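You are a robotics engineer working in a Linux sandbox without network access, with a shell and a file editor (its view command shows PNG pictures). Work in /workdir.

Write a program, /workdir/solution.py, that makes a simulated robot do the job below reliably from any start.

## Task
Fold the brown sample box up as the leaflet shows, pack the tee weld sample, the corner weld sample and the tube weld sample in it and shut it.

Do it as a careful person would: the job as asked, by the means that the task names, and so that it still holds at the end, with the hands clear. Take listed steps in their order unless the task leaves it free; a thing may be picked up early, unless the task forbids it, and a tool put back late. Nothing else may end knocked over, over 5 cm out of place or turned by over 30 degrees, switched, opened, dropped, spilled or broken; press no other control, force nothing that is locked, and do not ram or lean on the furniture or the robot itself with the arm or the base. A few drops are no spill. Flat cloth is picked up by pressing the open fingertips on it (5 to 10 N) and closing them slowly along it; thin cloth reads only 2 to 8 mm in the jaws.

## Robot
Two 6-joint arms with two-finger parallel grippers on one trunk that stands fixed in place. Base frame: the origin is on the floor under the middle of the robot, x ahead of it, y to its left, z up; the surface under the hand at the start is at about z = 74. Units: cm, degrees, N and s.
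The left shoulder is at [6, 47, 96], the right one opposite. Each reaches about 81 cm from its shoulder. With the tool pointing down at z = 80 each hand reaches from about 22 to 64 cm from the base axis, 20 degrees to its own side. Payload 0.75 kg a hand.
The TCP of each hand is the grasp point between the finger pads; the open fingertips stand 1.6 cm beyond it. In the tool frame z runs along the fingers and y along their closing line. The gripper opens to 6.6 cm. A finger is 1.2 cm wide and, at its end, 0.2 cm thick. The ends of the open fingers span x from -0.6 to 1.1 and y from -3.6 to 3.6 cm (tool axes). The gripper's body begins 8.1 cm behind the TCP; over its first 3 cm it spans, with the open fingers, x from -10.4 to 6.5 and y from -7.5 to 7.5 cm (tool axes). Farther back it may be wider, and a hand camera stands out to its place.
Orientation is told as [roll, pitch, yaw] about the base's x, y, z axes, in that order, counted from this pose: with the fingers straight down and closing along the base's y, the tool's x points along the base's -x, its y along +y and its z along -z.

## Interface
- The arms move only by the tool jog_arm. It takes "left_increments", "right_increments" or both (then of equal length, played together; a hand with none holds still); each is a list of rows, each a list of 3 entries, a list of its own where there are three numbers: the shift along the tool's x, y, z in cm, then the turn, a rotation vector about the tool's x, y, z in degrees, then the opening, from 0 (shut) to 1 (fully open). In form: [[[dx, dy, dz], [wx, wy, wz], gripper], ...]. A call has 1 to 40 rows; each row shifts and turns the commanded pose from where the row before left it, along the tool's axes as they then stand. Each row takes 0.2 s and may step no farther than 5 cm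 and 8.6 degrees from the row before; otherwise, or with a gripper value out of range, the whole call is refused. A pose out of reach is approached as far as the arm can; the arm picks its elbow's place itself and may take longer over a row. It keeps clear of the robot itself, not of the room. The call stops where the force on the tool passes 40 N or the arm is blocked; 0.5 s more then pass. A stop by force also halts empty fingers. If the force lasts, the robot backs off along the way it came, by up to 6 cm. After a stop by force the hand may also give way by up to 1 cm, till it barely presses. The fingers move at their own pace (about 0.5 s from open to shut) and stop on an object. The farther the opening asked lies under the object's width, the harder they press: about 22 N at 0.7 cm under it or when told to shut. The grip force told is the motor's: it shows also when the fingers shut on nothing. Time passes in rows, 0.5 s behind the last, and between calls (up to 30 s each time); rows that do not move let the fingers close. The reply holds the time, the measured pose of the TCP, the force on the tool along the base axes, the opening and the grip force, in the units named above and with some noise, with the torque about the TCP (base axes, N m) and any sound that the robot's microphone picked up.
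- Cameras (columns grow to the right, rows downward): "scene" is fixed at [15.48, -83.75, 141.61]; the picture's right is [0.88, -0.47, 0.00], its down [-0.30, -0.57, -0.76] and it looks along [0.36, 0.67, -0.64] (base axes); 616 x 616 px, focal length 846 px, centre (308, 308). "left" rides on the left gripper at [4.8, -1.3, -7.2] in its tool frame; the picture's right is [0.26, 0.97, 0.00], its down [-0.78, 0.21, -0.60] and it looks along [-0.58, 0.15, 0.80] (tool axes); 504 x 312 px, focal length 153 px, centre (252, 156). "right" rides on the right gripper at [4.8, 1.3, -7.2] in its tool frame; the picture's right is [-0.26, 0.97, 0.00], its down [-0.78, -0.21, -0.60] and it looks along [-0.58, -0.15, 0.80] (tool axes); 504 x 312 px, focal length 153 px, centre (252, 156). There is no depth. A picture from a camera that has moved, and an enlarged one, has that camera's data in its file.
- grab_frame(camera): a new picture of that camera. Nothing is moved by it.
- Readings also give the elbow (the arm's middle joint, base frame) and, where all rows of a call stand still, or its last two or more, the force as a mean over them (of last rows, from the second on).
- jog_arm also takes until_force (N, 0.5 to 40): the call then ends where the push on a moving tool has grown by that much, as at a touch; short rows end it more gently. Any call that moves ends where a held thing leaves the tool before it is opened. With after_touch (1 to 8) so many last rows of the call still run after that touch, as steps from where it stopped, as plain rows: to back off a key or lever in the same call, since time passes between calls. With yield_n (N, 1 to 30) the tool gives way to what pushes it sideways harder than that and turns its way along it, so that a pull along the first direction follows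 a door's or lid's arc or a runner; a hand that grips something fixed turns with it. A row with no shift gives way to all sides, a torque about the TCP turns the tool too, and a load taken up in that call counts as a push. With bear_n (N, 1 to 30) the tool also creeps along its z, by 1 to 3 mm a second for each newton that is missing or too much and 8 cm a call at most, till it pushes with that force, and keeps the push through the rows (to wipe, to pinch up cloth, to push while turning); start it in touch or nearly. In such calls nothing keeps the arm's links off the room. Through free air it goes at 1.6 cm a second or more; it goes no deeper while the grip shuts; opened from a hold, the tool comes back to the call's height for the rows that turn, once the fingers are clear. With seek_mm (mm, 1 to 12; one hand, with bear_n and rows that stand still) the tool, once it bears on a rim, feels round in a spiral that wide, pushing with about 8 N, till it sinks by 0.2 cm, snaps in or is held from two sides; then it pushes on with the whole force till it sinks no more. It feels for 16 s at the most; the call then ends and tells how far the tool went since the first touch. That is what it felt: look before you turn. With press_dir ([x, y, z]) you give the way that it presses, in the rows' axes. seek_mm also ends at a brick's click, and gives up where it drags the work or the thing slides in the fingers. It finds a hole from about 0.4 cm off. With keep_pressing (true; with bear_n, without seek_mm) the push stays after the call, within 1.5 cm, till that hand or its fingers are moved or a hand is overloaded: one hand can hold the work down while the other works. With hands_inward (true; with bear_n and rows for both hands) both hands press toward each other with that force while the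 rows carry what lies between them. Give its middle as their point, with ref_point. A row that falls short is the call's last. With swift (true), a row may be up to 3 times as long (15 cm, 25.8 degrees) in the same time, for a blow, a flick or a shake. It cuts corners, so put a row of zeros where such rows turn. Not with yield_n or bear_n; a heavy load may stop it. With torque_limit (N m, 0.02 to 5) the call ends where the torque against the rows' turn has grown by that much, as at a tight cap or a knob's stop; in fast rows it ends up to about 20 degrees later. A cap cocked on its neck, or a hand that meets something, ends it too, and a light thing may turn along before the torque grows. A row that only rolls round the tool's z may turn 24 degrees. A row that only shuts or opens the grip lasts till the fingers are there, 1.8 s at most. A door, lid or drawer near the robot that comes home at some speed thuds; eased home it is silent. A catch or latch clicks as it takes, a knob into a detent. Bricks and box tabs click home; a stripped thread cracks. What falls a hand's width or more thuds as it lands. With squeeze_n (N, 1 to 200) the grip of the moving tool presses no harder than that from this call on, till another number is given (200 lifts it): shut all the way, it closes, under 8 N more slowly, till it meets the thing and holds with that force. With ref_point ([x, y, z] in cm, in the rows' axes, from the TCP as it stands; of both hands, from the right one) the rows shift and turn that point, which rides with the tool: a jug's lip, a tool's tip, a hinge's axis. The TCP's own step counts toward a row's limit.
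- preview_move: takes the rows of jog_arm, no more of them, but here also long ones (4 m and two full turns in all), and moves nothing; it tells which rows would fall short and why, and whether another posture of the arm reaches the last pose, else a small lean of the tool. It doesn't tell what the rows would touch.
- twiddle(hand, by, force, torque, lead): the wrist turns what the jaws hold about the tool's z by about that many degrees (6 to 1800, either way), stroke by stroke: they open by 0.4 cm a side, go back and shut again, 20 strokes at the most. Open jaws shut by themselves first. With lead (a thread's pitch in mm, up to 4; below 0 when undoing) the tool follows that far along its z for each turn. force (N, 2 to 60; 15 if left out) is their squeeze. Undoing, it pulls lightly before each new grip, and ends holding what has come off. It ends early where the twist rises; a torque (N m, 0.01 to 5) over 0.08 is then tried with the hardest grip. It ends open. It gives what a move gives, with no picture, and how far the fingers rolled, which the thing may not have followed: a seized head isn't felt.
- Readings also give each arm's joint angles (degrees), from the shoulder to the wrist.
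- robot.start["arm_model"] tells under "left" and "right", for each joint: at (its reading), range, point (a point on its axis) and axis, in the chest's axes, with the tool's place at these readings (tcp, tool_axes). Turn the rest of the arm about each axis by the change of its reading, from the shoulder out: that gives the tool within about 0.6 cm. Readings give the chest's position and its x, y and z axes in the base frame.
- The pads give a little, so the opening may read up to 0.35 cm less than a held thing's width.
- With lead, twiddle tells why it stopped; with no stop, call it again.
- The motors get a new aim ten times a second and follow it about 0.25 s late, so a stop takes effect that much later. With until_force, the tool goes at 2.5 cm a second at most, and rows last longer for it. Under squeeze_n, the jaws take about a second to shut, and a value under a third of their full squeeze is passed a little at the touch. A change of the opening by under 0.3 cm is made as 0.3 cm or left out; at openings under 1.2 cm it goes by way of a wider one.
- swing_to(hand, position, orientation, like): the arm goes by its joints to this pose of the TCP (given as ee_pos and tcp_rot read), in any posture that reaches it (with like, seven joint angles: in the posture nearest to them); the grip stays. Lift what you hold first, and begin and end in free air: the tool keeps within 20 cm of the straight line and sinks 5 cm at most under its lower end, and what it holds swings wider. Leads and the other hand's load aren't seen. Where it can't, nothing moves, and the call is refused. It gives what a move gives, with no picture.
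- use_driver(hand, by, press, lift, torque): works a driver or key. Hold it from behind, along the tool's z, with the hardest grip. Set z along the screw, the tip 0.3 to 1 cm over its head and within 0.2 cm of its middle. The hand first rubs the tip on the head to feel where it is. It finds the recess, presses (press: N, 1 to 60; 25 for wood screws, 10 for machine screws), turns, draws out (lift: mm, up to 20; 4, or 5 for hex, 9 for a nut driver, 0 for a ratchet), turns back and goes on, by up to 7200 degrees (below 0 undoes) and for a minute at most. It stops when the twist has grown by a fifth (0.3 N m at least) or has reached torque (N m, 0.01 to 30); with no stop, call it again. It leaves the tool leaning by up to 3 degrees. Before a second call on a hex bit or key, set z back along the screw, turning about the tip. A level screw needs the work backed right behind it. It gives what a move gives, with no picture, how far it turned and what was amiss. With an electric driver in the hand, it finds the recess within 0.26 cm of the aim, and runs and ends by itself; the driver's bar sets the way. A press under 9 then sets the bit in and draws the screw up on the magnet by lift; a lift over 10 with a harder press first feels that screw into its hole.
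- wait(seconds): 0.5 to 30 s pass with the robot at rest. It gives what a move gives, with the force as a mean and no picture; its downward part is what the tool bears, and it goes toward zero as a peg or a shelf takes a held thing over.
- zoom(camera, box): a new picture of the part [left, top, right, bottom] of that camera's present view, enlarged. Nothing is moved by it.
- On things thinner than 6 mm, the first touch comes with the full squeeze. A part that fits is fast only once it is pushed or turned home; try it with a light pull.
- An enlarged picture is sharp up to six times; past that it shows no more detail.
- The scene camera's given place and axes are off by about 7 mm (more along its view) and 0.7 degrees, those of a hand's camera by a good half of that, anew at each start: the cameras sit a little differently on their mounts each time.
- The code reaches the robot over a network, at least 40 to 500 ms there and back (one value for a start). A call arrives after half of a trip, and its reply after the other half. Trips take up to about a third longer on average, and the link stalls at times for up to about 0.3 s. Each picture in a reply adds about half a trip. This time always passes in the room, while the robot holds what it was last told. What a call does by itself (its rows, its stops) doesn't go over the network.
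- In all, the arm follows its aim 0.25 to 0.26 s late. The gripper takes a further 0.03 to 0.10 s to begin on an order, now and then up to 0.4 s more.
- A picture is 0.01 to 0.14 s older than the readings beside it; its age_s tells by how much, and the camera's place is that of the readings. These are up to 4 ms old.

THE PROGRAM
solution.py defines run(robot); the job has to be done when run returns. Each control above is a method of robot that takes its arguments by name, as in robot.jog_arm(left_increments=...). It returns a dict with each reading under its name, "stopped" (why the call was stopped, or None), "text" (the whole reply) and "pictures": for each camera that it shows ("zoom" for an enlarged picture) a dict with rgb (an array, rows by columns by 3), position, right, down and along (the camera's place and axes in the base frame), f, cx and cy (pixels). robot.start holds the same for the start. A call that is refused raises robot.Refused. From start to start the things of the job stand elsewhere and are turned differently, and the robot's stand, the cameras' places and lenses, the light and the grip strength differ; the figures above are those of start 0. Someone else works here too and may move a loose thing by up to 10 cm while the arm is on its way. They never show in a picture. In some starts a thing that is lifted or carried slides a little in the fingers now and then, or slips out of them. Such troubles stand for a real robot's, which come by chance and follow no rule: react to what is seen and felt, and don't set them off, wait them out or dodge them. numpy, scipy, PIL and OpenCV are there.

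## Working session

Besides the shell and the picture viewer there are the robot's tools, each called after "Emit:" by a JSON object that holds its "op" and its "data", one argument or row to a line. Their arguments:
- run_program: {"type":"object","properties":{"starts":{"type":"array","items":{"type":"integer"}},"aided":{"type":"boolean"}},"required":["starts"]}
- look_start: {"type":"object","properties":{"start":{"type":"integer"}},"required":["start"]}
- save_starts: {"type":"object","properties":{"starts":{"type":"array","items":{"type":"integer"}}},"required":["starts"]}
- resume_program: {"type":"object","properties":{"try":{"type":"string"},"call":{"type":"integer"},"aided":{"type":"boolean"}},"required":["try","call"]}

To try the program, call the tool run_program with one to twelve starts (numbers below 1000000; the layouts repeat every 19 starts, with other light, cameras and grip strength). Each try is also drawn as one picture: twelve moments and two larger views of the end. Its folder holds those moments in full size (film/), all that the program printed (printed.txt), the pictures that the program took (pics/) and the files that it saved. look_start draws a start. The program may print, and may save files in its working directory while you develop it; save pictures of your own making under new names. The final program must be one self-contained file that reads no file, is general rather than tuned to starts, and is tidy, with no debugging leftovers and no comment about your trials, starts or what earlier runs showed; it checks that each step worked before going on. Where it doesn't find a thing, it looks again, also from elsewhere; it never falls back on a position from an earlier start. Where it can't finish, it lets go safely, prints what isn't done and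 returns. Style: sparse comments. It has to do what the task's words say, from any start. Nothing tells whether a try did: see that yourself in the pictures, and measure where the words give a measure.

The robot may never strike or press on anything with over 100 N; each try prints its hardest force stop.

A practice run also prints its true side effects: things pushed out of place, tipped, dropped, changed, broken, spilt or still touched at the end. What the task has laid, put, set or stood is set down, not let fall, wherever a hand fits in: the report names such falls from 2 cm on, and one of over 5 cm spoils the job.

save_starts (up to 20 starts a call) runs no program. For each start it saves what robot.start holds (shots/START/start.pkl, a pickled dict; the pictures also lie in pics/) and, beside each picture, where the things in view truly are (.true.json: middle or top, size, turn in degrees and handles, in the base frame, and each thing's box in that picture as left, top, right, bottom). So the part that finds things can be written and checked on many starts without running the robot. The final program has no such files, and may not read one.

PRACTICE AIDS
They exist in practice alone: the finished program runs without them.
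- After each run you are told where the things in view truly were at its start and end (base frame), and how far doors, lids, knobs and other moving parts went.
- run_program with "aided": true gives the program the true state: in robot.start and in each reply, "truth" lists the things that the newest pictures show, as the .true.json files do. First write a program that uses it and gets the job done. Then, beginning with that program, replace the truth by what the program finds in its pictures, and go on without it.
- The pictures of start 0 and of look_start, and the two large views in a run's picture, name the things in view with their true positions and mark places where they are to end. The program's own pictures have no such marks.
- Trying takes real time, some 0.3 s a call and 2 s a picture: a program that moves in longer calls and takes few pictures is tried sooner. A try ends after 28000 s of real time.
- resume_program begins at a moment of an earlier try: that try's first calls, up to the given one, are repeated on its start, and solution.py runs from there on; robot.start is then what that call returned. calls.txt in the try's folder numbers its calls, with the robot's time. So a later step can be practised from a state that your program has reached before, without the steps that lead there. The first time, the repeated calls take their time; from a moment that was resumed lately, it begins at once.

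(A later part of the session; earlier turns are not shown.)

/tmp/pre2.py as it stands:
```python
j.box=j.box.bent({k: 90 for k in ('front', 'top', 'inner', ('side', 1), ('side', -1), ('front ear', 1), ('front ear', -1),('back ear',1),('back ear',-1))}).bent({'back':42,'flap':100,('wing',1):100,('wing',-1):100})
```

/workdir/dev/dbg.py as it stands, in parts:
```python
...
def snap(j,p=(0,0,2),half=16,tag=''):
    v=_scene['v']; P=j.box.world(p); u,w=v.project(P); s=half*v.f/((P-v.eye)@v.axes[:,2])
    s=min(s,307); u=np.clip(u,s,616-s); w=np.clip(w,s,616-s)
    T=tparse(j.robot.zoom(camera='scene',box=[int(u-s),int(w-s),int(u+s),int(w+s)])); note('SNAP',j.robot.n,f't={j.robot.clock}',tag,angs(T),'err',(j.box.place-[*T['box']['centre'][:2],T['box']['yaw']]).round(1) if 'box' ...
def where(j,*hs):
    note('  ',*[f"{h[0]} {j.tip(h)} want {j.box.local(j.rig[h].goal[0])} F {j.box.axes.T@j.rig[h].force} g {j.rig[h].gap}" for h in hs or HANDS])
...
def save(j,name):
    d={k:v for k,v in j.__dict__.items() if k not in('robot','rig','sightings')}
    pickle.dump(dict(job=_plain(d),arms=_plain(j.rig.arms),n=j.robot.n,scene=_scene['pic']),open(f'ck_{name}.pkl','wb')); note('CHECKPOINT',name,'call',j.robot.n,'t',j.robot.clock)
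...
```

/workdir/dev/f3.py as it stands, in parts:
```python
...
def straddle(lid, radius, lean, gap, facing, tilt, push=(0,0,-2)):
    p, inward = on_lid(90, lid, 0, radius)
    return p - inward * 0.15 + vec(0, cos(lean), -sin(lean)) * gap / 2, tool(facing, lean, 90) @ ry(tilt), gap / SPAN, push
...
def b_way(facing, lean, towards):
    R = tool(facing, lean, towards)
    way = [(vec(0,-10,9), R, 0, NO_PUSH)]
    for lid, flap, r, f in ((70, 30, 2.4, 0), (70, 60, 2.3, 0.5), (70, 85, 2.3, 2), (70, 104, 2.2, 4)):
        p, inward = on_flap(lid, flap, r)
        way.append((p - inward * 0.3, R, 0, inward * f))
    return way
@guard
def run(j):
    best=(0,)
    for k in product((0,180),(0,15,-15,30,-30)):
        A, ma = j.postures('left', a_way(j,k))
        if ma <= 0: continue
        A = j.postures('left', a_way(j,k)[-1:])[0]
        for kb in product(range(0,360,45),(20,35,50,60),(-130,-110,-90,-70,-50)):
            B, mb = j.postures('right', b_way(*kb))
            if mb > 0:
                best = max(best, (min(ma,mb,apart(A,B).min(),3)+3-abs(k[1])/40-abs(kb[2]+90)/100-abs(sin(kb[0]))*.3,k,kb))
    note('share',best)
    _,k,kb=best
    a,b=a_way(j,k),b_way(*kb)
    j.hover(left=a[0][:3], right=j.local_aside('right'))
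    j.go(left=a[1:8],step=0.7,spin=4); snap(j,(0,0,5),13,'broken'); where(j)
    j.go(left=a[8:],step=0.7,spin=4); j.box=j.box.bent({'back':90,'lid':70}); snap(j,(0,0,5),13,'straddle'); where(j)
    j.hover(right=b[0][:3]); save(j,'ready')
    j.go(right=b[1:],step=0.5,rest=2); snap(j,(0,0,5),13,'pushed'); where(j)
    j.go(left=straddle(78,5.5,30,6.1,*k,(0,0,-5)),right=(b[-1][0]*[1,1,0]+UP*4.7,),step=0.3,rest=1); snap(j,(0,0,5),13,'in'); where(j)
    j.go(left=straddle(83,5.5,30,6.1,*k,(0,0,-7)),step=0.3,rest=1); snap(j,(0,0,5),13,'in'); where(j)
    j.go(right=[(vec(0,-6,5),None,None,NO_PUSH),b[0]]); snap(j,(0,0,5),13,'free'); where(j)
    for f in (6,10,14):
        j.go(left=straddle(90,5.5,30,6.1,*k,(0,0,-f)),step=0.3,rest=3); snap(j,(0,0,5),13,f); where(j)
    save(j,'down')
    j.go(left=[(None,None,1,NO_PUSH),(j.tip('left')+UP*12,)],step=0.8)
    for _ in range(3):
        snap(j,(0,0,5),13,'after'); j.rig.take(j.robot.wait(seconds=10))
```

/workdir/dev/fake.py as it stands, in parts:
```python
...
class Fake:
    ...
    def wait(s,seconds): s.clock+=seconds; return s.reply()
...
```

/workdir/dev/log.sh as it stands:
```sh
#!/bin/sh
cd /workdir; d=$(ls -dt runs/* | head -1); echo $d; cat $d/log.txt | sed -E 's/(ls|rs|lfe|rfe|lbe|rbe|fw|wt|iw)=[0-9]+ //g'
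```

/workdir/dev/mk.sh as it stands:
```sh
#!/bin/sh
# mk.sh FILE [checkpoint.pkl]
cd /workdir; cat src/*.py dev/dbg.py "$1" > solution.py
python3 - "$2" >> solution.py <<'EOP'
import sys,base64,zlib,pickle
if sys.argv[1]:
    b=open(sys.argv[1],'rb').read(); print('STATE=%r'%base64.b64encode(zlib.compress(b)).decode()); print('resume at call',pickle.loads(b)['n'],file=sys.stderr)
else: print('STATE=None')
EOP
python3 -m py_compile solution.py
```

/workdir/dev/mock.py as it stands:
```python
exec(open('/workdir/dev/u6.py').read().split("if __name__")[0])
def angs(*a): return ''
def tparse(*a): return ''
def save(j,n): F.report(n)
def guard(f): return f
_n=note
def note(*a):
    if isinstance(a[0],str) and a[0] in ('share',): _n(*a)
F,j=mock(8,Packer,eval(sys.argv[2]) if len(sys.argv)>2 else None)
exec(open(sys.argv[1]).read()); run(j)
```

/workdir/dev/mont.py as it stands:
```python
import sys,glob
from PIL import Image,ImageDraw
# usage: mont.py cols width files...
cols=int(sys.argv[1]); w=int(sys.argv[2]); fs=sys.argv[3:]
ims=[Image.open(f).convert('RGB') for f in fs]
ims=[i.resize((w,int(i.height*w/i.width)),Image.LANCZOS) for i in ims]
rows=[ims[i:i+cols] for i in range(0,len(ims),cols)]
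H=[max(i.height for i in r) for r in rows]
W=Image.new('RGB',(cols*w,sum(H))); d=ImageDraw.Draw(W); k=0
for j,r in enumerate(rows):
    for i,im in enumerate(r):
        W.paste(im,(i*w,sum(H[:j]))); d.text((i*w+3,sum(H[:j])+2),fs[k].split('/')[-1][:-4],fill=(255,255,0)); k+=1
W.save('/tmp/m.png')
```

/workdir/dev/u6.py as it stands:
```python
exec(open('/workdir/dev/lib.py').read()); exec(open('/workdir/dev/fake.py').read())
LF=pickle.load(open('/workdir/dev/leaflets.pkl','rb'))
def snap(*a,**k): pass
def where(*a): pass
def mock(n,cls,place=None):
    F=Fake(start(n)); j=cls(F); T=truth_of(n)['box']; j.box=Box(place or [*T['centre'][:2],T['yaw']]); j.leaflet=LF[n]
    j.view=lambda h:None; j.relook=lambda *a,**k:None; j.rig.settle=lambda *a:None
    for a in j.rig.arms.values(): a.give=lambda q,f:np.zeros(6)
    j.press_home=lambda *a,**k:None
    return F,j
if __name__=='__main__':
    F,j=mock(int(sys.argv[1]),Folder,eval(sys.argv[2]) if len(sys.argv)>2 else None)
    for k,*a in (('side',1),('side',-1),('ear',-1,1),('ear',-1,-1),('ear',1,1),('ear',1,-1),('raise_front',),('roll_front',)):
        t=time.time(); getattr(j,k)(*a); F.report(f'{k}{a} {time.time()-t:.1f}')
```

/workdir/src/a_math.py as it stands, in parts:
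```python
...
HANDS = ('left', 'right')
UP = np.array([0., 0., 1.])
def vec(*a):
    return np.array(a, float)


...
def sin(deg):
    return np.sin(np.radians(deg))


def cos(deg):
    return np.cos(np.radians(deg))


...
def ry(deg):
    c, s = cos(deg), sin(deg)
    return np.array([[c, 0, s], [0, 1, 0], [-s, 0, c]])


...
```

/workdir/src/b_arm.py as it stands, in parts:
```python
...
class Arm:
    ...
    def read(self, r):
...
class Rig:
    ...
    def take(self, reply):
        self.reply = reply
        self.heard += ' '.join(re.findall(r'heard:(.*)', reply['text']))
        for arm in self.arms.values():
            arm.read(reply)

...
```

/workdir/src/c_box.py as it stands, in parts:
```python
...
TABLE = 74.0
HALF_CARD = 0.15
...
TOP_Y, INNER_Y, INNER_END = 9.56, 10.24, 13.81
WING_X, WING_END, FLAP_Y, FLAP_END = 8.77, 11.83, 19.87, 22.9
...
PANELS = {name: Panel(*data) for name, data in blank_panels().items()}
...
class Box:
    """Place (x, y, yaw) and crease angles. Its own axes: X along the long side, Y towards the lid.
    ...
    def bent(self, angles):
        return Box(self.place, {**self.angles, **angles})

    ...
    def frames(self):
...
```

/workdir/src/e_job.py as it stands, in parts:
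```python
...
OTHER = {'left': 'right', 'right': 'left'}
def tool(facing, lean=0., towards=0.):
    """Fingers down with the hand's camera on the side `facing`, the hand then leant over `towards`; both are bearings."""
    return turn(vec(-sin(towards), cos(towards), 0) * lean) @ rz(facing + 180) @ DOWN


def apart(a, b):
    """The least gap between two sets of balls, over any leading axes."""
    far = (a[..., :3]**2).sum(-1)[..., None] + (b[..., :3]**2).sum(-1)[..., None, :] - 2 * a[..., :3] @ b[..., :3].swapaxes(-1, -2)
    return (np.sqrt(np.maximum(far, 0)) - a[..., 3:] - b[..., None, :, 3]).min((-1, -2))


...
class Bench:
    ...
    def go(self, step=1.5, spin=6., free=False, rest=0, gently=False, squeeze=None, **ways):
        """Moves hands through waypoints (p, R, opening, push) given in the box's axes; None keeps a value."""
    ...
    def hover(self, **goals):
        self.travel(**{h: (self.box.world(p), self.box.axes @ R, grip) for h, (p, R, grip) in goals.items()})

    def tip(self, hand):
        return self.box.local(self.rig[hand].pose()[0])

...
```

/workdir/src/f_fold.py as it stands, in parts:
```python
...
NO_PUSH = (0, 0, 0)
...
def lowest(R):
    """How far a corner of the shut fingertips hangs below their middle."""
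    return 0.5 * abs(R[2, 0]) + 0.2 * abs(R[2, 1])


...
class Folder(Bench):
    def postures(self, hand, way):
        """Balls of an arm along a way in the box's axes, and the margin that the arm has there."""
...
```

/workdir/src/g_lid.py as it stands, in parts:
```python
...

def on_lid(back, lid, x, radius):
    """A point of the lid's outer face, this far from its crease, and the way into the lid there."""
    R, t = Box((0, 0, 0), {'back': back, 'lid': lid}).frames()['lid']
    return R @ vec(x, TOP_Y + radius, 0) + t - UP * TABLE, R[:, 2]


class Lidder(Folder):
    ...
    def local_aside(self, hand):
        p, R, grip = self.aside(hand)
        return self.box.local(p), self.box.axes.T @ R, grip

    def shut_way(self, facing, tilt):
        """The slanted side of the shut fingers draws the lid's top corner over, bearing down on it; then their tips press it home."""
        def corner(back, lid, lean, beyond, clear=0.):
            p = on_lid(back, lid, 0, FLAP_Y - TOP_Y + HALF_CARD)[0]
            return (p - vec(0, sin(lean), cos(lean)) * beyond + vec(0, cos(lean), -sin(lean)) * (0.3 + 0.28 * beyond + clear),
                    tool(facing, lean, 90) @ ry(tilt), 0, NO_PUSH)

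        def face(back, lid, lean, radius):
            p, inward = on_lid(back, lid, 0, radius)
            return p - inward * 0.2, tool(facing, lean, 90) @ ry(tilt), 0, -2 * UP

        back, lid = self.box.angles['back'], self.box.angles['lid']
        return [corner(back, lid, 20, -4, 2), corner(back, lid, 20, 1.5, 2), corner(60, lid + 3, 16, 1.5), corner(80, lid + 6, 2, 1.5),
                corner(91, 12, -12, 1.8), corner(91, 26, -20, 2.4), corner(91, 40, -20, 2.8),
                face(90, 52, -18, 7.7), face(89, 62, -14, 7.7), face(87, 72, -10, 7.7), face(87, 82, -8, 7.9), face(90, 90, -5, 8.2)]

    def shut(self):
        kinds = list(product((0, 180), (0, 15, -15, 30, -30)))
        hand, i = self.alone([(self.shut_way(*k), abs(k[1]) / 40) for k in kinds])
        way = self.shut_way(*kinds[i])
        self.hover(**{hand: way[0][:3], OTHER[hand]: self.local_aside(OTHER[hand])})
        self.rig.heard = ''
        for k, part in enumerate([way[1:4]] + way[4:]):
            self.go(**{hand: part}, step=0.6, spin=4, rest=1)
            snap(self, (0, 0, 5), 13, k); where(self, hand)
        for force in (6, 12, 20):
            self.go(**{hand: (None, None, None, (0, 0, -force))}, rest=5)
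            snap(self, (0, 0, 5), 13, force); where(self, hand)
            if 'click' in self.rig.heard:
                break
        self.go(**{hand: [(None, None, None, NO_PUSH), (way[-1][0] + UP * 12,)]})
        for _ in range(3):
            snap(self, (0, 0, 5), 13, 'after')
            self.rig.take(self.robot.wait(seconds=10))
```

Emit:
{"op": "resume_program", "data": {
  "try": "071_start8",
  "call": 394,
  "aided": true
}}

```text
start 8: the program ran to its end; ended at 695 s after 28 calls; force stops 0; side effects: none; picture: runs/072_start8/film.png
truly, at the start (base frame, cm): brown sample box middle [36.2, -3.8, 74.1], turned -35.0 degrees; tee weld sample middle [39.6, 24.8, 75.0], turned -35.0 degrees; brown sample box inside top [36.3, -3.6, 74.3], turned -35.0 degrees; corner weld sample middle [23.7, 20.0, 75.0], turned 99.0 degrees; tube weld sample middle [62.7, -18.0, 75.0], turned 59.0 degrees; brown sample box right front ear middle [40.7, -16.5, 74.1], turned to -0.0 degrees (shut 90.0, open 0.0); brown sample box right side middle [45.2, -10.2, 74.1], turned to 0.0 degrees (shut 90.0, open 0.0); brown sample box wall top middle [30.4, -11.8, 74.1], turned to -0.0 degrees (shut 90.0, open 0.0); brown sample box front wall middle [31.7, -10.0, 74.1], turned to -0.0 degrees (shut 90.0, open 0.0); brown sample box inner wall middle [29.1, -13.7, 74.1], turned to -0.0 degrees (shut 90.0, open 0.0); brown sample box right back ear middle [49.6, -4.0, 74.1], turned to 0.0 degrees (shut 90.0, open 0.0); brown sample box left lid wing middle [36.6, 14.3, 74.1], turned to 0.0 degrees (shut 90.0, open 0.0); brown sample box left back ear middle [31.5, 8.8, 74.1], turned to 0.0 degrees (shut 90.0, open 0.0); brown sample box back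 wall middle [40.6, 2.5, 74.1], turned to -0.0 degrees (shut 90.0, open 0.0); brown sample box left front ear middle [22.6, -3.7, 74.1], turned to -0.0 degrees (shut 90.0, open 0.0); brown sample box left side middle [27.1, 2.7, 74.1], turned to 0.0 degrees (shut 90.0, open 0.0)
truly, at the end (base frame, cm): brown sample box middle [33.1, -3.5, 74.1], turned -34.0 degrees; tee weld sample middle [29.7, -0.2, 75.3], turned 55.0 degrees; brown sample box inside top [33.2, -3.4, 74.3], turned -34.0 degrees; corner weld sample middle [33.6, -3.0, 75.3], turned 54.0 degrees; tube weld sample middle [38.2, -5.6, 75.3], turned -33.0 degrees; brown sample box lid flap middle [35.7, 0.4, 88.3], turned to 34.5 degrees (shut 90.0, open 0.0); brown sample box wall top middle [30.0, -7.9, 78.1], turned to 80.2 degrees (shut 90.0, open 0.0); brown sample box front wall middle [29.9, -8.2, 76.1], turned to 89.3 degrees (shut 90.0, open 0.0); brown sample box inner wall middle [30.3, -7.6, 76.3], turned to 98.6 degrees (shut 90.0, open 0.0); brown sample box lid middle [37.0, 2.2, 82.3], turned to 50.4 degrees (shut 90.0, open 0.0); brown sample box right front ear middle [35.6, -11.7, 76.0], turned to 89.5 degrees (shut 90.0, open 0.0); brown sample box right lid wing middle [43.3, -3.8, 82.2], turned to 94.6 degrees (shut 90.0, open 0.0); brown sample box left lid wing middle [29.1, 5.9, 82.2], turned to 96.8 degrees (shut 90.0, open 0.0); brown sample box right side middle [40.6, -8.6, 76.1], turned to 91.4 degrees (shut 90.0, open 0.0); brown sample box back wall middle [36.9, 2.2, 75.7], turned to 52.2 degrees (shut 90.0, open 0.0); brown sample box left side middle [25.5, 1.7, 76.1], turned to 89.4 degrees (shut 90.0, open 0.0)
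truly, parts that move: brown sample box right front ear turns from 90 (shut) to 0 (open) degrees: -0 at the start, -0 to 89.5 on the way, 89.5 at the end; brown sample box right side turns from 90 (shut) to 0 (open) degrees: 0 at the start, 0 to 91.4 on the way, 91.4 at the end; brown sample box wall top turns from 90 (shut) to 0 (open) degrees: -0 at the start, -0 to 80.6 on the way, 80.2 at the end; brown sample box front wall turns from 90 (shut) to 0 (open) degrees: -0 at the start, -0 to 89.5 on the way, 89.3 at the end; brown sample box inner wall turns from 90 (shut) to 0 (open) degrees: -0 at the start, -0 to 100 on the way, 98.6 at the end; brown sample box right back ear turns from 90 (shut) to 0 (open) degrees: 0 at the start, 0 to 91.2 on the way, 91 at the end; brown sample box left lid wing turns from 90 (shut) to 0 (open) degrees: 0 at the start, 0 to 97.1 on the way, 96.8 at the end; brown sample box left back ear turns from 90 (shut) to 0 (open) degrees: 0 at the start, 0 to 90.6 on the way, 90.6 at the end
```

```bash
cd /workdir; dev/log.sh; d=$(ls -dt runs/* | head -1); python3 dev/mont.py 4 450 $(ls $d/pics/*zoom.png | tail -12)
```

```text
runs/072_start8
share (np.float64(5.425), (180, -15), (180, 60, -70))
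SNAP 398 t=635.4 broken bw=91 lid=48 lw=97 rw=95 fl=58 box=[34.2, -1.9]-34 err [ 0.1 -0.  -0.7]
   l [0.2  0.07 9.03] want [ 0.   -0.2   9.08] F [-12.26  10.48   3.3 ] g 0.0 r [ 13.86 -28.05  19.99] want [ 14.18 -27.99  20.  ] F [1.83 6.14 0.1 ] g 6.56
SNAP 400 t=639.2 straddle bw=91 lid=54 lw=97 rw=95 fl=58 box=[33.2, -3.2]-34 err [ 1.1  1.3 -0.7]
   l [0.03 3.3  4.79] want [0.   3.27 4.67] F [ 1.73 -0.38  6.8 ] g 6.18 r [ 13.85 -28.08  19.98] want [ 14.18 -27.99  20.  ] F [ 2.1   4.86 -0.7 ] g 6.56
CHECKPOINT ready call 401 t 642.9
SNAP 403 t=647.1 pushed bw=88 lid=56 rw=95 fl=103 box=[33.3, -3.2]-34 err [ 1.   1.3 -0.7]
   l [0.04 3.56 4.72] want [0.   3.27 4.67] F [-0.58  1.54  8.6 ] g 6.21 r [ 0.43 -4.69  5.28] want [-0.   -4.72  5.45] F [ -0.21 -12.68   4.  ] g 0.0
SNAP 405 t=648.8 in bw=89 lid=59 rw=95 fl=107 box=[33.5, -3.3]-34 err [ 0.8  1.4 -0.7]
   l [0.3  3.34 4.54] want [0.   2.97 3.97] F [-12.53   5.79  14.  ] g 6.21 r [ 0.65 -4.74  4.4 ] want [-0.   -4.72  4.7 ] F [ -0.32 -10.08   4.7 ] g 0.0
SNAP 407 t=650.2 in bw=89 lid=59 rw=95 fl=108 box=[33.5, -3.3]-34 err [ 0.8  1.4 -0.7]
   l [0.41 3.36 4.52] want [0.   2.87 3.5 ] F [-8.17  5.65 21.3 ] g 6.26 r [ 0.73 -4.71  4.4 ] want [-0.   -4.72  4.7 ] F [ -1.43 -11.45   4.1 ] g 0.0
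SNAP 409 t=652.2 free bw=89 lid=85 lw=97 rw=95 fl=37 box=[33.3, -3.1]-34 err [ 1.   1.2 -0.7]
   l [-0.01  3.03  3.07] want [0.   2.87 3.5 ] F [3.91 0.15 5.1 ] g 6.21 r [  0.22 -10.04   8.74] want [ -0. -10.   9.] F [-0.52  5.48 -7.9 ] g 0.0
SNAP 411 t=654.2 6 bw=91 lid=84 lw=97 rw=95 fl=35 box=[33.3, -3.1]-34 err [ 1.   1.2 -0.7]
   l [-0.02  2.94  2.98] want [-0.    2.79  2.83] F [-7.05  3.15 12.  ] g 6.24 r [  0.21 -10.14   8.78] want [ -0. -10.   9.] F [-0.63  5.65 -7.6 ] g 0.0
SNAP 413 t=656.0 10 bw=90 lid=85 lw=97 rw=95 fl=27 box=[33.3, -3.1]-34 err [ 1.   1.2 -0.7]
   l [0.01 2.99 2.92] want [-0.    2.79  2.83] F [ 3.54 -1.07 14.5 ] g 6.29 r [  0.23 -10.16   8.78] want [ -0. -10.   9.] F [-0.26  5.29 -8.2 ] g 0.0
SNAP 415 t=657.9 14 bw=89 lid=88 lw=97 rw=95 fl=14 box=[33.3, -3.1]-34 err [ 1.   1.2 -0.7]
   l [0.05 3.12 2.87] want [-0.    2.79  2.83] F [ 2.08 -1.24 18.  ] g 6.35 r [  0.23 -10.19   8.78] want [ -0. -10.   9.] F [-0.31  4.65 -6.9 ] g 0.0
CHECKPOINT down call 415 t 657.9
SNAP 417 t=662.9 after bw=52 lid=50 lw=97 rw=95 fl=34 box=[33.1, -3.5]-34 err [ 1.2  1.6 -0.7]
SNAP 419 t=673.7 after bw=52 lid=50 lw=97 rw=95 fl=34 box=[33.1, -3.5]-34 err [ 1.2  1.6 -0.7]
SNAP 421 t=684.5 after bw=52 lid=50 lw=97 rw=95 fl=34 box=[33.1, -3.5]-34 err [ 1.2  1.6 -0.7]
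```

View /tmp/m.png

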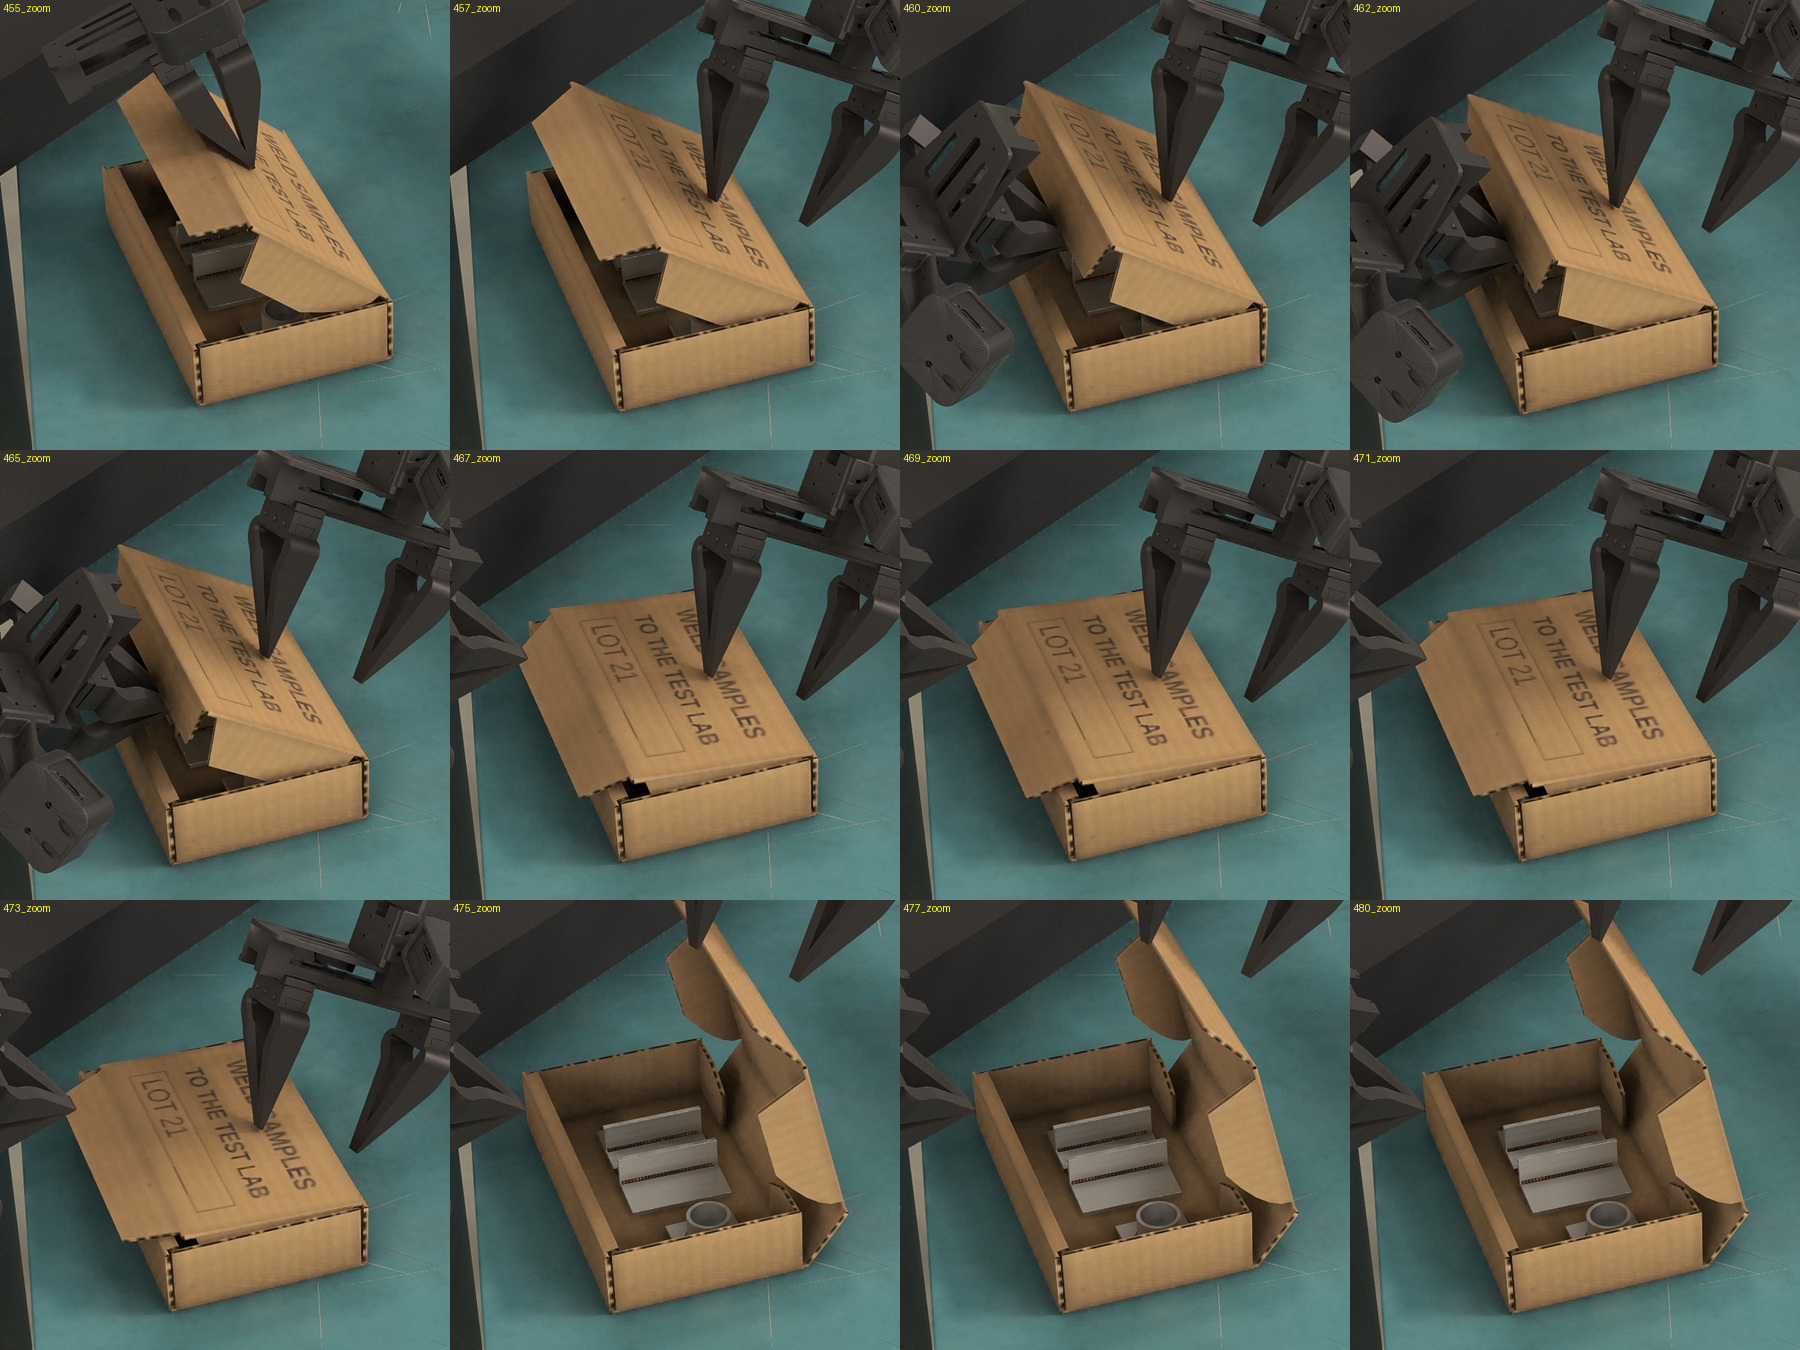

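```bash
cd /workdir; python3 - <<'E'
s=open('dev/f3.py').read()
i=s.index('@guard')
s=s[:i]+'''@guard
def run(j):
    k,kb=(180,-15),(180,60,-70)
    j.box=Box((33.3,-3.2,-34),j.box.angles)
    b=b_way(*kb)
    j.go(left=straddle(70,4.3,30,5.2,*k,(0,0,-3)),step=0.4,rest=2); snap(j,(0,0,5),13,'straddle'); where(j)
    j.go(right=b,step=0.5,rest=2); snap(j,(0,0,5),13,'pushed'); where(j)
    j.go(left=straddle(78,4.3,30,5.1,*k,(0,0,-7)),right=(b[-1][0]*[1,1,0]+UP*4.9,),step=0.3,rest=1); snap(j,(0,0,5),13,'in'); where(j)
    j.go(left=straddle(83,4.3,30,5.1,*k,(0,0,-10)),step=0.3,rest=1); snap(j,(0,0,5),13,'in'); where(j)
    j.go(right=[(vec(0,-6,5.2),None,None,NO_PUSH),b[0]]); snap(j,(0,0,5),13,'free'); where(j)
    for f in (10,16):
        j.go(left=straddle(90,4.3,30,5.1,*k,(0,0,-f)),step=0.3,rest=3); snap(j,(0,0,5),13,f); where(j)
    save(j,'down')
    j.go(left=[(None,None,1,NO_PUSH),(j.tip('left')+UP*12,)],step=0.8)
    for t in (1,2,5,10,10):
        snap(j,(0,0,5),13,'after'); j.rig.take(j.robot.wait(seconds=t))
'''
open('dev/f3.py','w').write(s)
E
dev/mk.sh dev/f3.py runs/072_start8/ck_ready.pkl
```

```text
resume at call 401
```

Emit:
{"op": "resume_program", "data": {
  "try": "072_start8",
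  "call": 401,
  "aided": true
}}

```text
start 8: the program ran to its end; ended at 696 s after 25 calls; force stops 0; side effects: none; picture: runs/073_start8/film.png
truly, at the start (base frame, cm): brown sample box middle [36.2, -3.8, 74.1], turned -35.0 degrees; tee weld sample middle [39.6, 24.8, 75.0], turned -35.0 degrees; brown sample box inside top [36.3, -3.6, 74.3], turned -35.0 degrees; corner weld sample middle [23.7, 20.0, 75.0], turned 99.0 degrees; tube weld sample middle [62.7, -18.0, 75.0], turned 59.0 degrees; brown sample box right front ear middle [40.7, -16.5, 74.1], turned to -0.0 degrees (shut 90.0, open 0.0); brown sample box right side middle [45.2, -10.2, 74.1], turned to 0.0 degrees (shut 90.0, open 0.0); brown sample box wall top middle [30.4, -11.8, 74.1], turned to -0.0 degrees (shut 90.0, open 0.0); brown sample box front wall middle [31.7, -10.0, 74.1], turned to -0.0 degrees (shut 90.0, open 0.0); brown sample box inner wall middle [29.1, -13.7, 74.1], turned to -0.0 degrees (shut 90.0, open 0.0); brown sample box right back ear middle [49.6, -4.0, 74.1], turned to 0.0 degrees (shut 90.0, open 0.0); brown sample box left lid wing middle [36.6, 14.3, 74.1], turned to 0.0 degrees (shut 90.0, open 0.0); brown sample box left back ear middle [31.5, 8.8, 74.1], turned to 0.0 degrees (shut 90.0, open 0.0); brown sample box back wall middle [40.6, 2.5, 74.1], turned to -0.0 degrees (shut 90.0, open 0.0); brown sample box left front ear middle [22.6, -3.7, 74.1], turned to -0.0 degrees (shut 90.0, open 0.0); brown sample box left side middle [27.1, 2.7, 74.1], turned to 0.0 degrees (shut 90.0, open 0.0)
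truly, at the end (base frame, cm): brown sample box middle [33.5, -2.7, 74.1], turned -31.0 degrees; tee weld sample middle [29.9, 0.4, 75.3], turned 58.0 degrees; brown sample box inside top [33.6, -2.5, 74.3], turned -31.0 degrees; corner weld sample middle [34.0, -2.2, 75.3], turned 58.0 degrees; tube weld sample middle [38.7, -4.7, 75.3], turned -30.0 degrees; brown sample box wall top middle [30.8, -7.3, 78.1], turned to 80.2 degrees (shut 90.0, open 0.0); brown sample box front wall middle [30.6, -7.6, 76.1], turned to 89.3 degrees (shut 90.0, open 0.0); brown sample box inner wall middle [31.0, -7.0, 76.3], turned to 98.6 degrees (shut 90.0, open 0.0); brown sample box lid flap middle [31.2, -6.6, 76.0], turned to 83.3 degrees (shut 90.0, open 0.0); brown sample box right front ear middle [36.5, -10.7, 76.0], turned to 89.5 degrees (shut 90.0, open 0.0); brown sample box lid middle [33.9, -2.1, 77.8], turned to 96.0 degrees (shut 90.0, open 0.0); brown sample box back wall middle [36.5, 2.3, 76.1], turned to 87.0 degrees (shut 90.0, open 0.0); brown sample box right side middle [41.3, -7.4, 76.1], turned to 91.4 degrees (shut 90.0, open 0.0); brown sample box right lid wing middle [41.2, -6.7, 76.4], turned to 93.9 degrees (shut 90.0, open 0.0); brown sample box right back ear middle [42.2, -1.6, 76.0], turned to 89.4 degrees (shut 90.0, open 0.0); brown sample box left back ear middle [30.3, 5.5, 76.1], turned to 89.3 degrees (shut 90.0, open 0.0)
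truly, parts that move: brown sample box right front ear turns from 90 (shut) to 0 (open) degrees: -0 at the start, -0 to 89.5 on the way, 89.5 at the end; brown sample box right side turns from 90 (shut) to 0 (open) degrees: 0 at the start, 0 to 91.4 on the way, 91.4 at the end; brown sample box wall top turns from 90 (shut) to 0 (open) degrees: -0 at the start, -0 to 80.2 on the way, 80.2 at the end; brown sample box front wall turns from 90 (shut) to 0 (open) degrees: -0 at the start, -0 to 89.3 on the way, 89.3 at the end; brown sample box inner wall turns from 90 (shut) to 0 (open) degrees: -0 at the start, -0 to 98.6 on the way, 98.6 at the end; brown sample box right back ear turns from 90 (shut) to 0 (open) degrees: 0 at the start, 0 to 91 on the way, 89.4 at the end; brown sample box left lid wing turns from 90 (shut) to 0 (open) degrees: 0 at the start, 0 to 96.9 on the way, 95.8 at the end; brown sample box left back ear turns from 90 (shut) to 0 (open) degrees: 0 at the start, 0 to 90.9 on the way, 89.3 at the end
```

```bash
cd /workdir; dev/log.sh; d=$(ls -dt runs/* | head -1); python3 dev/mont.py 6 300 $(ls $d/pics/*zoom.png | tail -12)
```

```text
runs/073_start8
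SNAP 403 t=644.5 straddle bw=91 lid=64 lw=97 rw=95 fl=58 box=[33.2, -3.2]-34 err [0.1 0.  0. ]
   l [0.12 4.51 4.3 ] want [0.   3.96 4.51] F [-0.46  2.83  5.8 ] g 5.16 r [ 0.43 -8.52  8.63] want [-0.02 -8.38  9.  ] F [1.93 2.15 4.  ] g 0.0
SNAP 405 t=649.8 pushed bw=85 lid=80 lw=97 rw=95 fl=90 box=[33.5, -2.8]-32 err [-0.2 -0.4 -2. ]
   l [-0.05  4.5   3.94] want [0.   3.96 4.51] F [3.1  1.85 4.4 ] g 5.16 r [ 0.81 -4.52  5.52] want [ 0.   -4.72  5.45] F [  0.64 -10.06   6.5 ] g 0.0
SNAP 407 t=651.2 in bw=86 lid=88 rw=94 fl=90 box=[33.6, -2.7]-31 err [-0.3 -0.5 -3. ]
   l [-0.02  4.46  3.43] want [-0.    3.71  3.97] F [-10.95   4.79   7.5 ] g 5.16 r [ 0.89 -4.4   5.05] want [ 0.   -4.72  4.9 ] F [ 0.13 -8.96  7.5 ] g 0.0
SNAP 409 t=652.6 in bw=87 lid=96 rw=94 fl=83 box=[33.6, -2.7]-31 err [-0.3 -0.5 -3. ]
   l [-0.09  4.36  2.79] want [0.   3.63 3.61] F [1.58 0.34 8.3 ] g 5.18 r [ 0.93 -4.25  5.12] want [ 0.   -4.72  4.9 ] F [ 0.76 -6.49  4.7 ] g 0.0
SNAP 411 t=654.7 free bw=87 lid=96 lw=96 rw=94 fl=83 box=[33.5, -2.7]-31 err [-0.2 -0.5 -3. ]
   l [-0.12  4.36  2.77] want [0.   3.63 3.61] F [-0.56  1.19  8.5 ] g 5.18 r [  0.21 -10.03   8.87] want [ -0. -10.   9.] F [ 0.13  6.6  -8.2 ] g 0.0
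SNAP 413 t=656.5 10 bw=90 lid=94 lw=96 rw=94 fl=86 box=[33.5, -2.7]-31 err [-0.2 -0.5 -3. ]
   l [-0.05  4.19  2.74] want [-0.    3.56  3.08] F [-4.48  3.61 13.8 ] g 5.21 r [  0.21 -10.08   8.88] want [ -0. -10.   9.] F [-0.28  6.32 -9.1 ] g 0.0
SNAP 415 t=658.3 16 bw=87 lid=97 lw=96 rw=94 fl=83 box=[33.5, -2.7]-31 err [-0.2 -0.5 -3. ]
   l [-0.08  4.41  2.75] want [-0.    3.56  3.08] F [-1.86  1.15 18.2 ] g 5.29 r [  0.23 -10.1    8.88] want [ -0. -10.   9.] F [-0.31  5.46 -8.5 ] g 0.0
CHECKPOINT down call 415 t 658.3
SNAP 417 t=663.4 after bw=87 lid=96 rw=94 fl=83 box=[33.5, -2.7]-31 err [-0.2 -0.5 -3. ]
SNAP 419 t=665.2 after bw=87 lid=96 rw=94 fl=83 box=[33.5, -2.7]-31 err [-0.2 -0.5 -3. ]
SNAP 421 t=668.0 after bw=87 lid=96 rw=94 fl=83 box=[33.5, -2.7]-31 err [-0.2 -0.5 -3. ]
SNAP 423 t=673.8 after bw=87 lid=96 rw=94 fl=83 box=[33.5, -2.7]-31 err [-0.2 -0.5 -3. ]
SNAP 425 t=684.6 after bw=87 lid=96 rw=94 fl=83 box=[33.5, -2.7]-31 err [-0.2 -0.5 -3. ]
```

View /tmp/m.png

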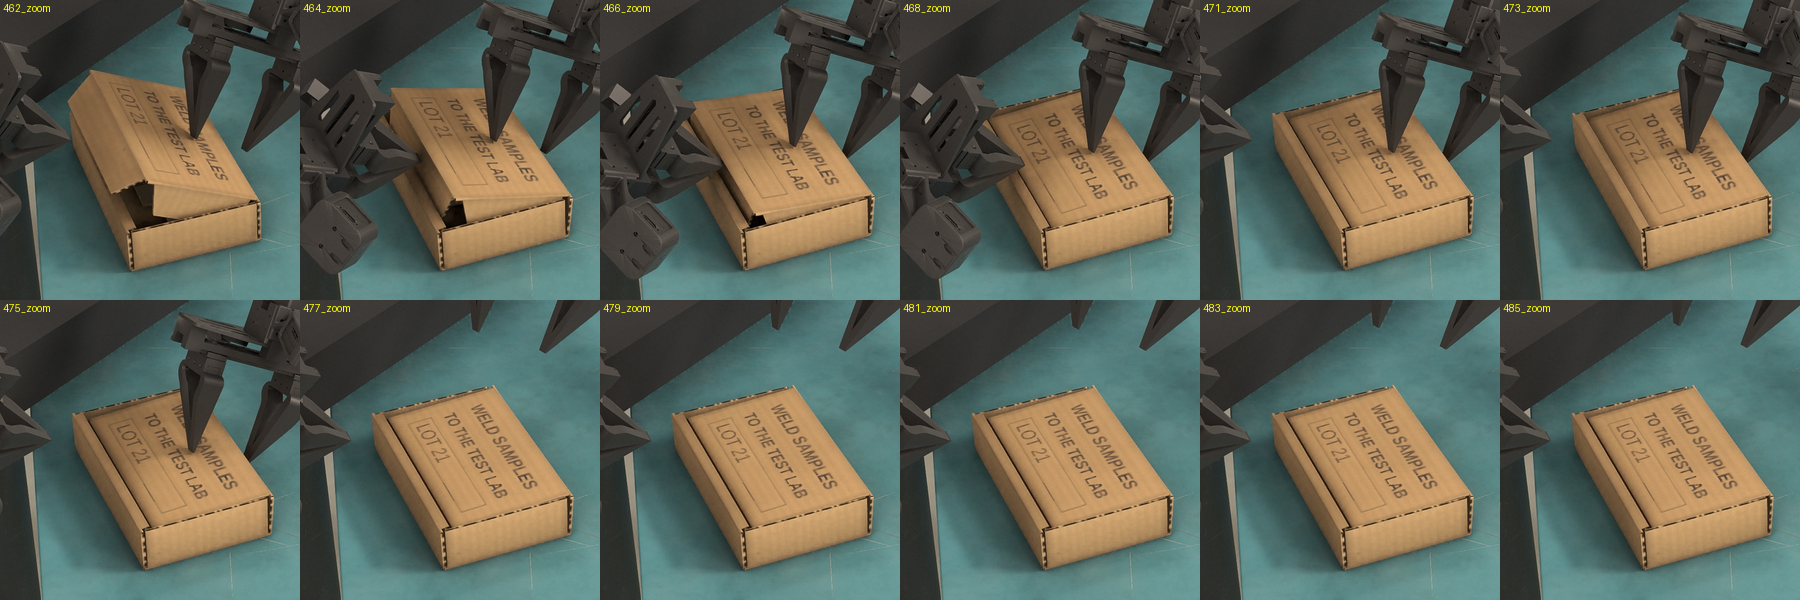

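```bash
cd /workdir
python3 - <<'E'
s=open('src/g_lid.py').read()
s=s.replace('''def on_lid(back, lid, x, radius):
    """A point of the lid's outer face, this far from its crease, and the way into the lid there."""
    R, t = Box((0, 0, 0), {'back': back, 'lid': lid}).frames()['lid']
    return R @ vec(x, TOP_Y + radius, 0) + t - UP * TABLE, R[:, 2]
''','''def outside(name, radius, **angles):
    """The point of a panel's outer face that lies this far from the middle of its crease, and the way into the panel there."""
    R, t = Box((0, 0, 0), angles).frames()[name]
    return R @ (PANELS[name].pivot + PANELS[name].away * radius - UP * HALF_CARD) + t - UP * TABLE, R[:, 2]
''')
i=s.index('    def shut_way(')
s=s[:i]+'''    def shut_way(self, facing, tilt):
        """The slanted side of the shut fingers draws the lid's top corner over, bearing down on it; then their tips press it home."""
        def corner(back, lid, lean, beyond, clear=0.):
            p = outside('lid', FLAP_Y - TOP_Y + HALF_CARD, back=back, lid=lid)[0]
            return (p - vec(0, sin(lean), cos(lean)) * beyond + vec(0, cos(lean), -sin(lean)) * (0.3 + 0.28 * beyond + clear),
                    tool(facing, lean, 90) @ ry(tilt), 0, NO_PUSH)

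        def face(lid, lean, radius, force):
            R = tool(facing, lean, 90) @ ry(tilt)
            return outside('lid', radius, back=90, lid=lid)[0] + UP * lowest(R), R, 0, -force * UP

        back, lid = self.box.angles['back'], self.box.angles['lid']
        return [corner(back, lid, 20, -4, 2), corner(back, lid, 20, 1.5, 2), corner(60, lid + 3, 16, 1.5), corner(80, lid + 6, 2, 1.5),
                corner(91, 12, -12, 1.8), corner(91, 26, -20, 2.4), corner(91, 40, -20, 3),
                face(53, -14, 7.4, 2), face(63, -4, 7.1, 2), face(70, 8, 7, 2), face(80, 8, 7, 4), face(90, 8, 7, 5)]

    def tuck_way(self, facing, lean, towards):
        """The shut fingertips push the flap in while the lid stands a little open."""
        R, way = tool(facing, lean, towards), []
        for flap, radius, force in ((60, 2.5, 0.5), (85, 2.4, 2), (104, 2.3, 4)):
            p, inward = outside('flap', radius, back=90, lid=70, flap=flap)
            way.append((p - inward * 0.3, R, 0, inward * force))
        return [(vec(0, -10, 8), R, 0, NO_PUSH), (way[0][0] - vec(0, 2, 0), R, 0, NO_PUSH), *way]

    def shut(self):
        best = (0,)
        for hand in HANDS:
            tucks = [(self.tuck_way(*k), k) for k in product(range(0, 360, 45), (20, 35, 50, 60), range(-130, -49, 20))]
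            tucks = [(way, k, *self.postures(OTHER[hand], way)) for way, k in tucks]
            for kind in product((0, 180), (0, 15, -15, 30, -30)):
                way = self.shut_way(*kind)
                margin, balls = self.postures(hand, way)[1], self.postures(hand, way[-3:])[0]
                for tuck, k, swept, room in tucks if margin > 0 else ():
                    least = min(margin, room, 3, apart(balls, swept).min()) if room > 0 else 0
                    if least > 0:
                        best = max(best, (9 + least - abs(kind[1]) / 40 - abs(k[2] + 90) / 100 - 0.3 * abs(sin(k[0])), hand, way, tuck, kind, k), key=lambda b: b[0])
        _, hand, way, tuck, *kinds = best
        note('share', hand, best[0], kinds)
        other = OTHER[hand]
        self.hover(**{hand: way[0][:3], other: self.local_aside(other)})
        self.go(**{hand: way[1:-2]}, step=0.7, spin=4)
        snap(self, (0, 0, 5), 13, 'ajar'); where(self)
        self.box = self.box.bent({'back': 90, 'lid': 70})
        self.hover(**{other: tuck[0][:3]})
        snap(self, (0, 0, 5), 13, 'ready'); save(self, 'ready')
        self.go(**{other: tuck[1:]}, step=0.5, rest=2)
        snap(self, (0, 0, 5), 13, 'pushed'); where(self)
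        self.go(**{hand: way[-2], other: (tuck[-1][0] - UP * 0.5,)}, step=0.3, rest=1)
        snap(self, (0, 0, 5), 13, 'in'); where(self)
        self.go(**{other: [(vec(0, -6, 5.2), None, None, NO_PUSH), tuck[0]]})
        snap(self, (0, 0, 5), 13, 'free'); where(self)
        self.go(**{hand: way[-1]}, step=0.3, rest=3)
        snap(self, (0, 0, 5), 13, 'down'); where(self)
        self.go(**{hand: [(None, None, None, NO_PUSH), (way[-1][0] + UP * 12,)]})
        for t in (3, 10, 20, 1):
            snap(self, (0, 0, 5), 13, 'after')
            self.rig.take(self.robot.wait(seconds=t))
'''
open('src/g_lid.py','w').write(s)
E
cat > dev/f3.py <<'E'
@guard
def run(j):
    j.shut()
E
cat /tmp/pre2.py dev/f3.py > /tmp/x.py; python3 dev/mock.py /tmp/x.py "(34,-2,-33)"; dev/mk.sh dev/f3.py runs/071_start8/ck_packed.pkl
```

```text
share left 10.336390833552239 [(180, -15), (180, 60, -70)]
ready          t=17 apart/easeL/easeR/lowL/lowR [ 5.9 19.9 30.4 12.9  6.5]resume at call 394
```

Emit:
{"op": "resume_program", "data": {
  "try": "071_start8",
  "call": 394,
  "aided": true
}}

```text
start 8: the program ran to its end; ended at 694 s after 23 calls; force stops 0; side effects: none; picture: runs/074_start8/film.png
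truly, at the start (base frame, cm): brown sample box middle [36.2, -3.8, 74.1], turned -35.0 degrees; tee weld sample middle [39.6, 24.8, 75.0], turned -35.0 degrees; brown sample box inside top [36.3, -3.6, 74.3], turned -35.0 degrees; corner weld sample middle [23.7, 20.0, 75.0], turned 99.0 degrees; tube weld sample middle [62.7, -18.0, 75.0], turned 59.0 degrees; brown sample box right front ear middle [40.7, -16.5, 74.1], turned to -0.0 degrees (shut 90.0, open 0.0); brown sample box right side middle [45.2, -10.2, 74.1], turned to 0.0 degrees (shut 90.0, open 0.0); brown sample box wall top middle [30.4, -11.8, 74.1], turned to -0.0 degrees (shut 90.0, open 0.0); brown sample box front wall middle [31.7, -10.0, 74.1], turned to -0.0 degrees (shut 90.0, open 0.0); brown sample box inner wall middle [29.1, -13.7, 74.1], turned to -0.0 degrees (shut 90.0, open 0.0); brown sample box right back ear middle [49.6, -4.0, 74.1], turned to 0.0 degrees (shut 90.0, open 0.0); brown sample box left lid wing middle [36.6, 14.3, 74.1], turned to 0.0 degrees (shut 90.0, open 0.0); brown sample box left back ear middle [31.5, 8.8, 74.1], turned to 0.0 degrees (shut 90.0, open 0.0); brown sample box back wall middle [40.6, 2.5, 74.1], turned to -0.0 degrees (shut 90.0, open 0.0); brown sample box left front ear middle [22.6, -3.7, 74.1], turned to -0.0 degrees (shut 90.0, open 0.0); brown sample box left side middle [27.1, 2.7, 74.1], turned to 0.0 degrees (shut 90.0, open 0.0)
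truly, at the end (base frame, cm): brown sample box middle [34.2, -2.7, 74.1], turned -36.0 degrees; tee weld sample middle [30.7, 0.4, 75.3], turned 54.0 degrees; brown sample box inside top [34.3, -2.6, 74.3], turned -36.0 degrees; corner weld sample middle [34.6, -2.5, 75.3], turned 53.0 degrees; tube weld sample middle [39.0, -5.4, 75.3], turned -35.0 degrees; brown sample box lid flap middle [37.3, 1.5, 88.2], turned to 47.2 degrees (shut 90.0, open 0.0); brown sample box wall top middle [31.1, -7.0, 78.1], turned to 80.2 degrees (shut 90.0, open 0.0); brown sample box front wall middle [30.9, -7.3, 76.1], turned to 89.3 degrees (shut 90.0, open 0.0); brown sample box inner wall middle [31.3, -6.7, 76.3], turned to 98.6 degrees (shut 90.0, open 0.0); brown sample box right front ear middle [36.5, -11.0, 76.0], turned to 89.5 degrees (shut 90.0, open 0.0); brown sample box lid middle [38.5, 3.2, 82.3], turned to 47.3 degrees (shut 90.0, open 0.0); brown sample box right lid wing middle [44.6, -3.1, 82.3], turned to 94.6 degrees (shut 90.0, open 0.0); brown sample box left lid wing middle [30.8, 7.1, 82.3], turned to 96.5 degrees (shut 90.0, open 0.0); brown sample box right side middle [41.6, -8.1, 76.1], turned to 91.4 degrees (shut 90.0, open 0.0); brown sample box left side middle [26.8, 2.7, 76.1], turned to 89.5 degrees (shut 90.0, open 0.0); brown sample box right back ear middle [42.9, -2.5, 76.0], turned to 90.1 degrees (shut 90.0, open 0.0)
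truly, parts that move: brown sample box right front ear turns from 90 (shut) to 0 (open) degrees: -0 at the start, -0 to 89.5 on the way, 89.5 at the end; brown sample box right side turns from 90 (shut) to 0 (open) degrees: 0 at the start, 0 to 91.4 on the way, 91.4 at the end; brown sample box wall top turns from 90 (shut) to 0 (open) degrees: -0 at the start, -0 to 80.2 on the way, 80.2 at the end; brown sample box front wall turns from 90 (shut) to 0 (open) degrees: -0 at the start, -0 to 89.4 on the way, 89.3 at the end; brown sample box inner wall turns from 90 (shut) to 0 (open) degrees: -0 at the start, -0 to 98.6 on the way, 98.6 at the end; brown sample box right back ear turns from 90 (shut) to 0 (open) degrees: 0 at the start, 0 to 90.9 on the way, 90.1 at the end; brown sample box left lid wing turns from 90 (shut) to 0 (open) degrees: 0 at the start, 0 to 96.9 on the way, 96.5 at the end; brown sample box left back ear turns from 90 (shut) to 0 (open) degrees: 0 at the start, 0 to 90.3 on the way, 90 at the end
```

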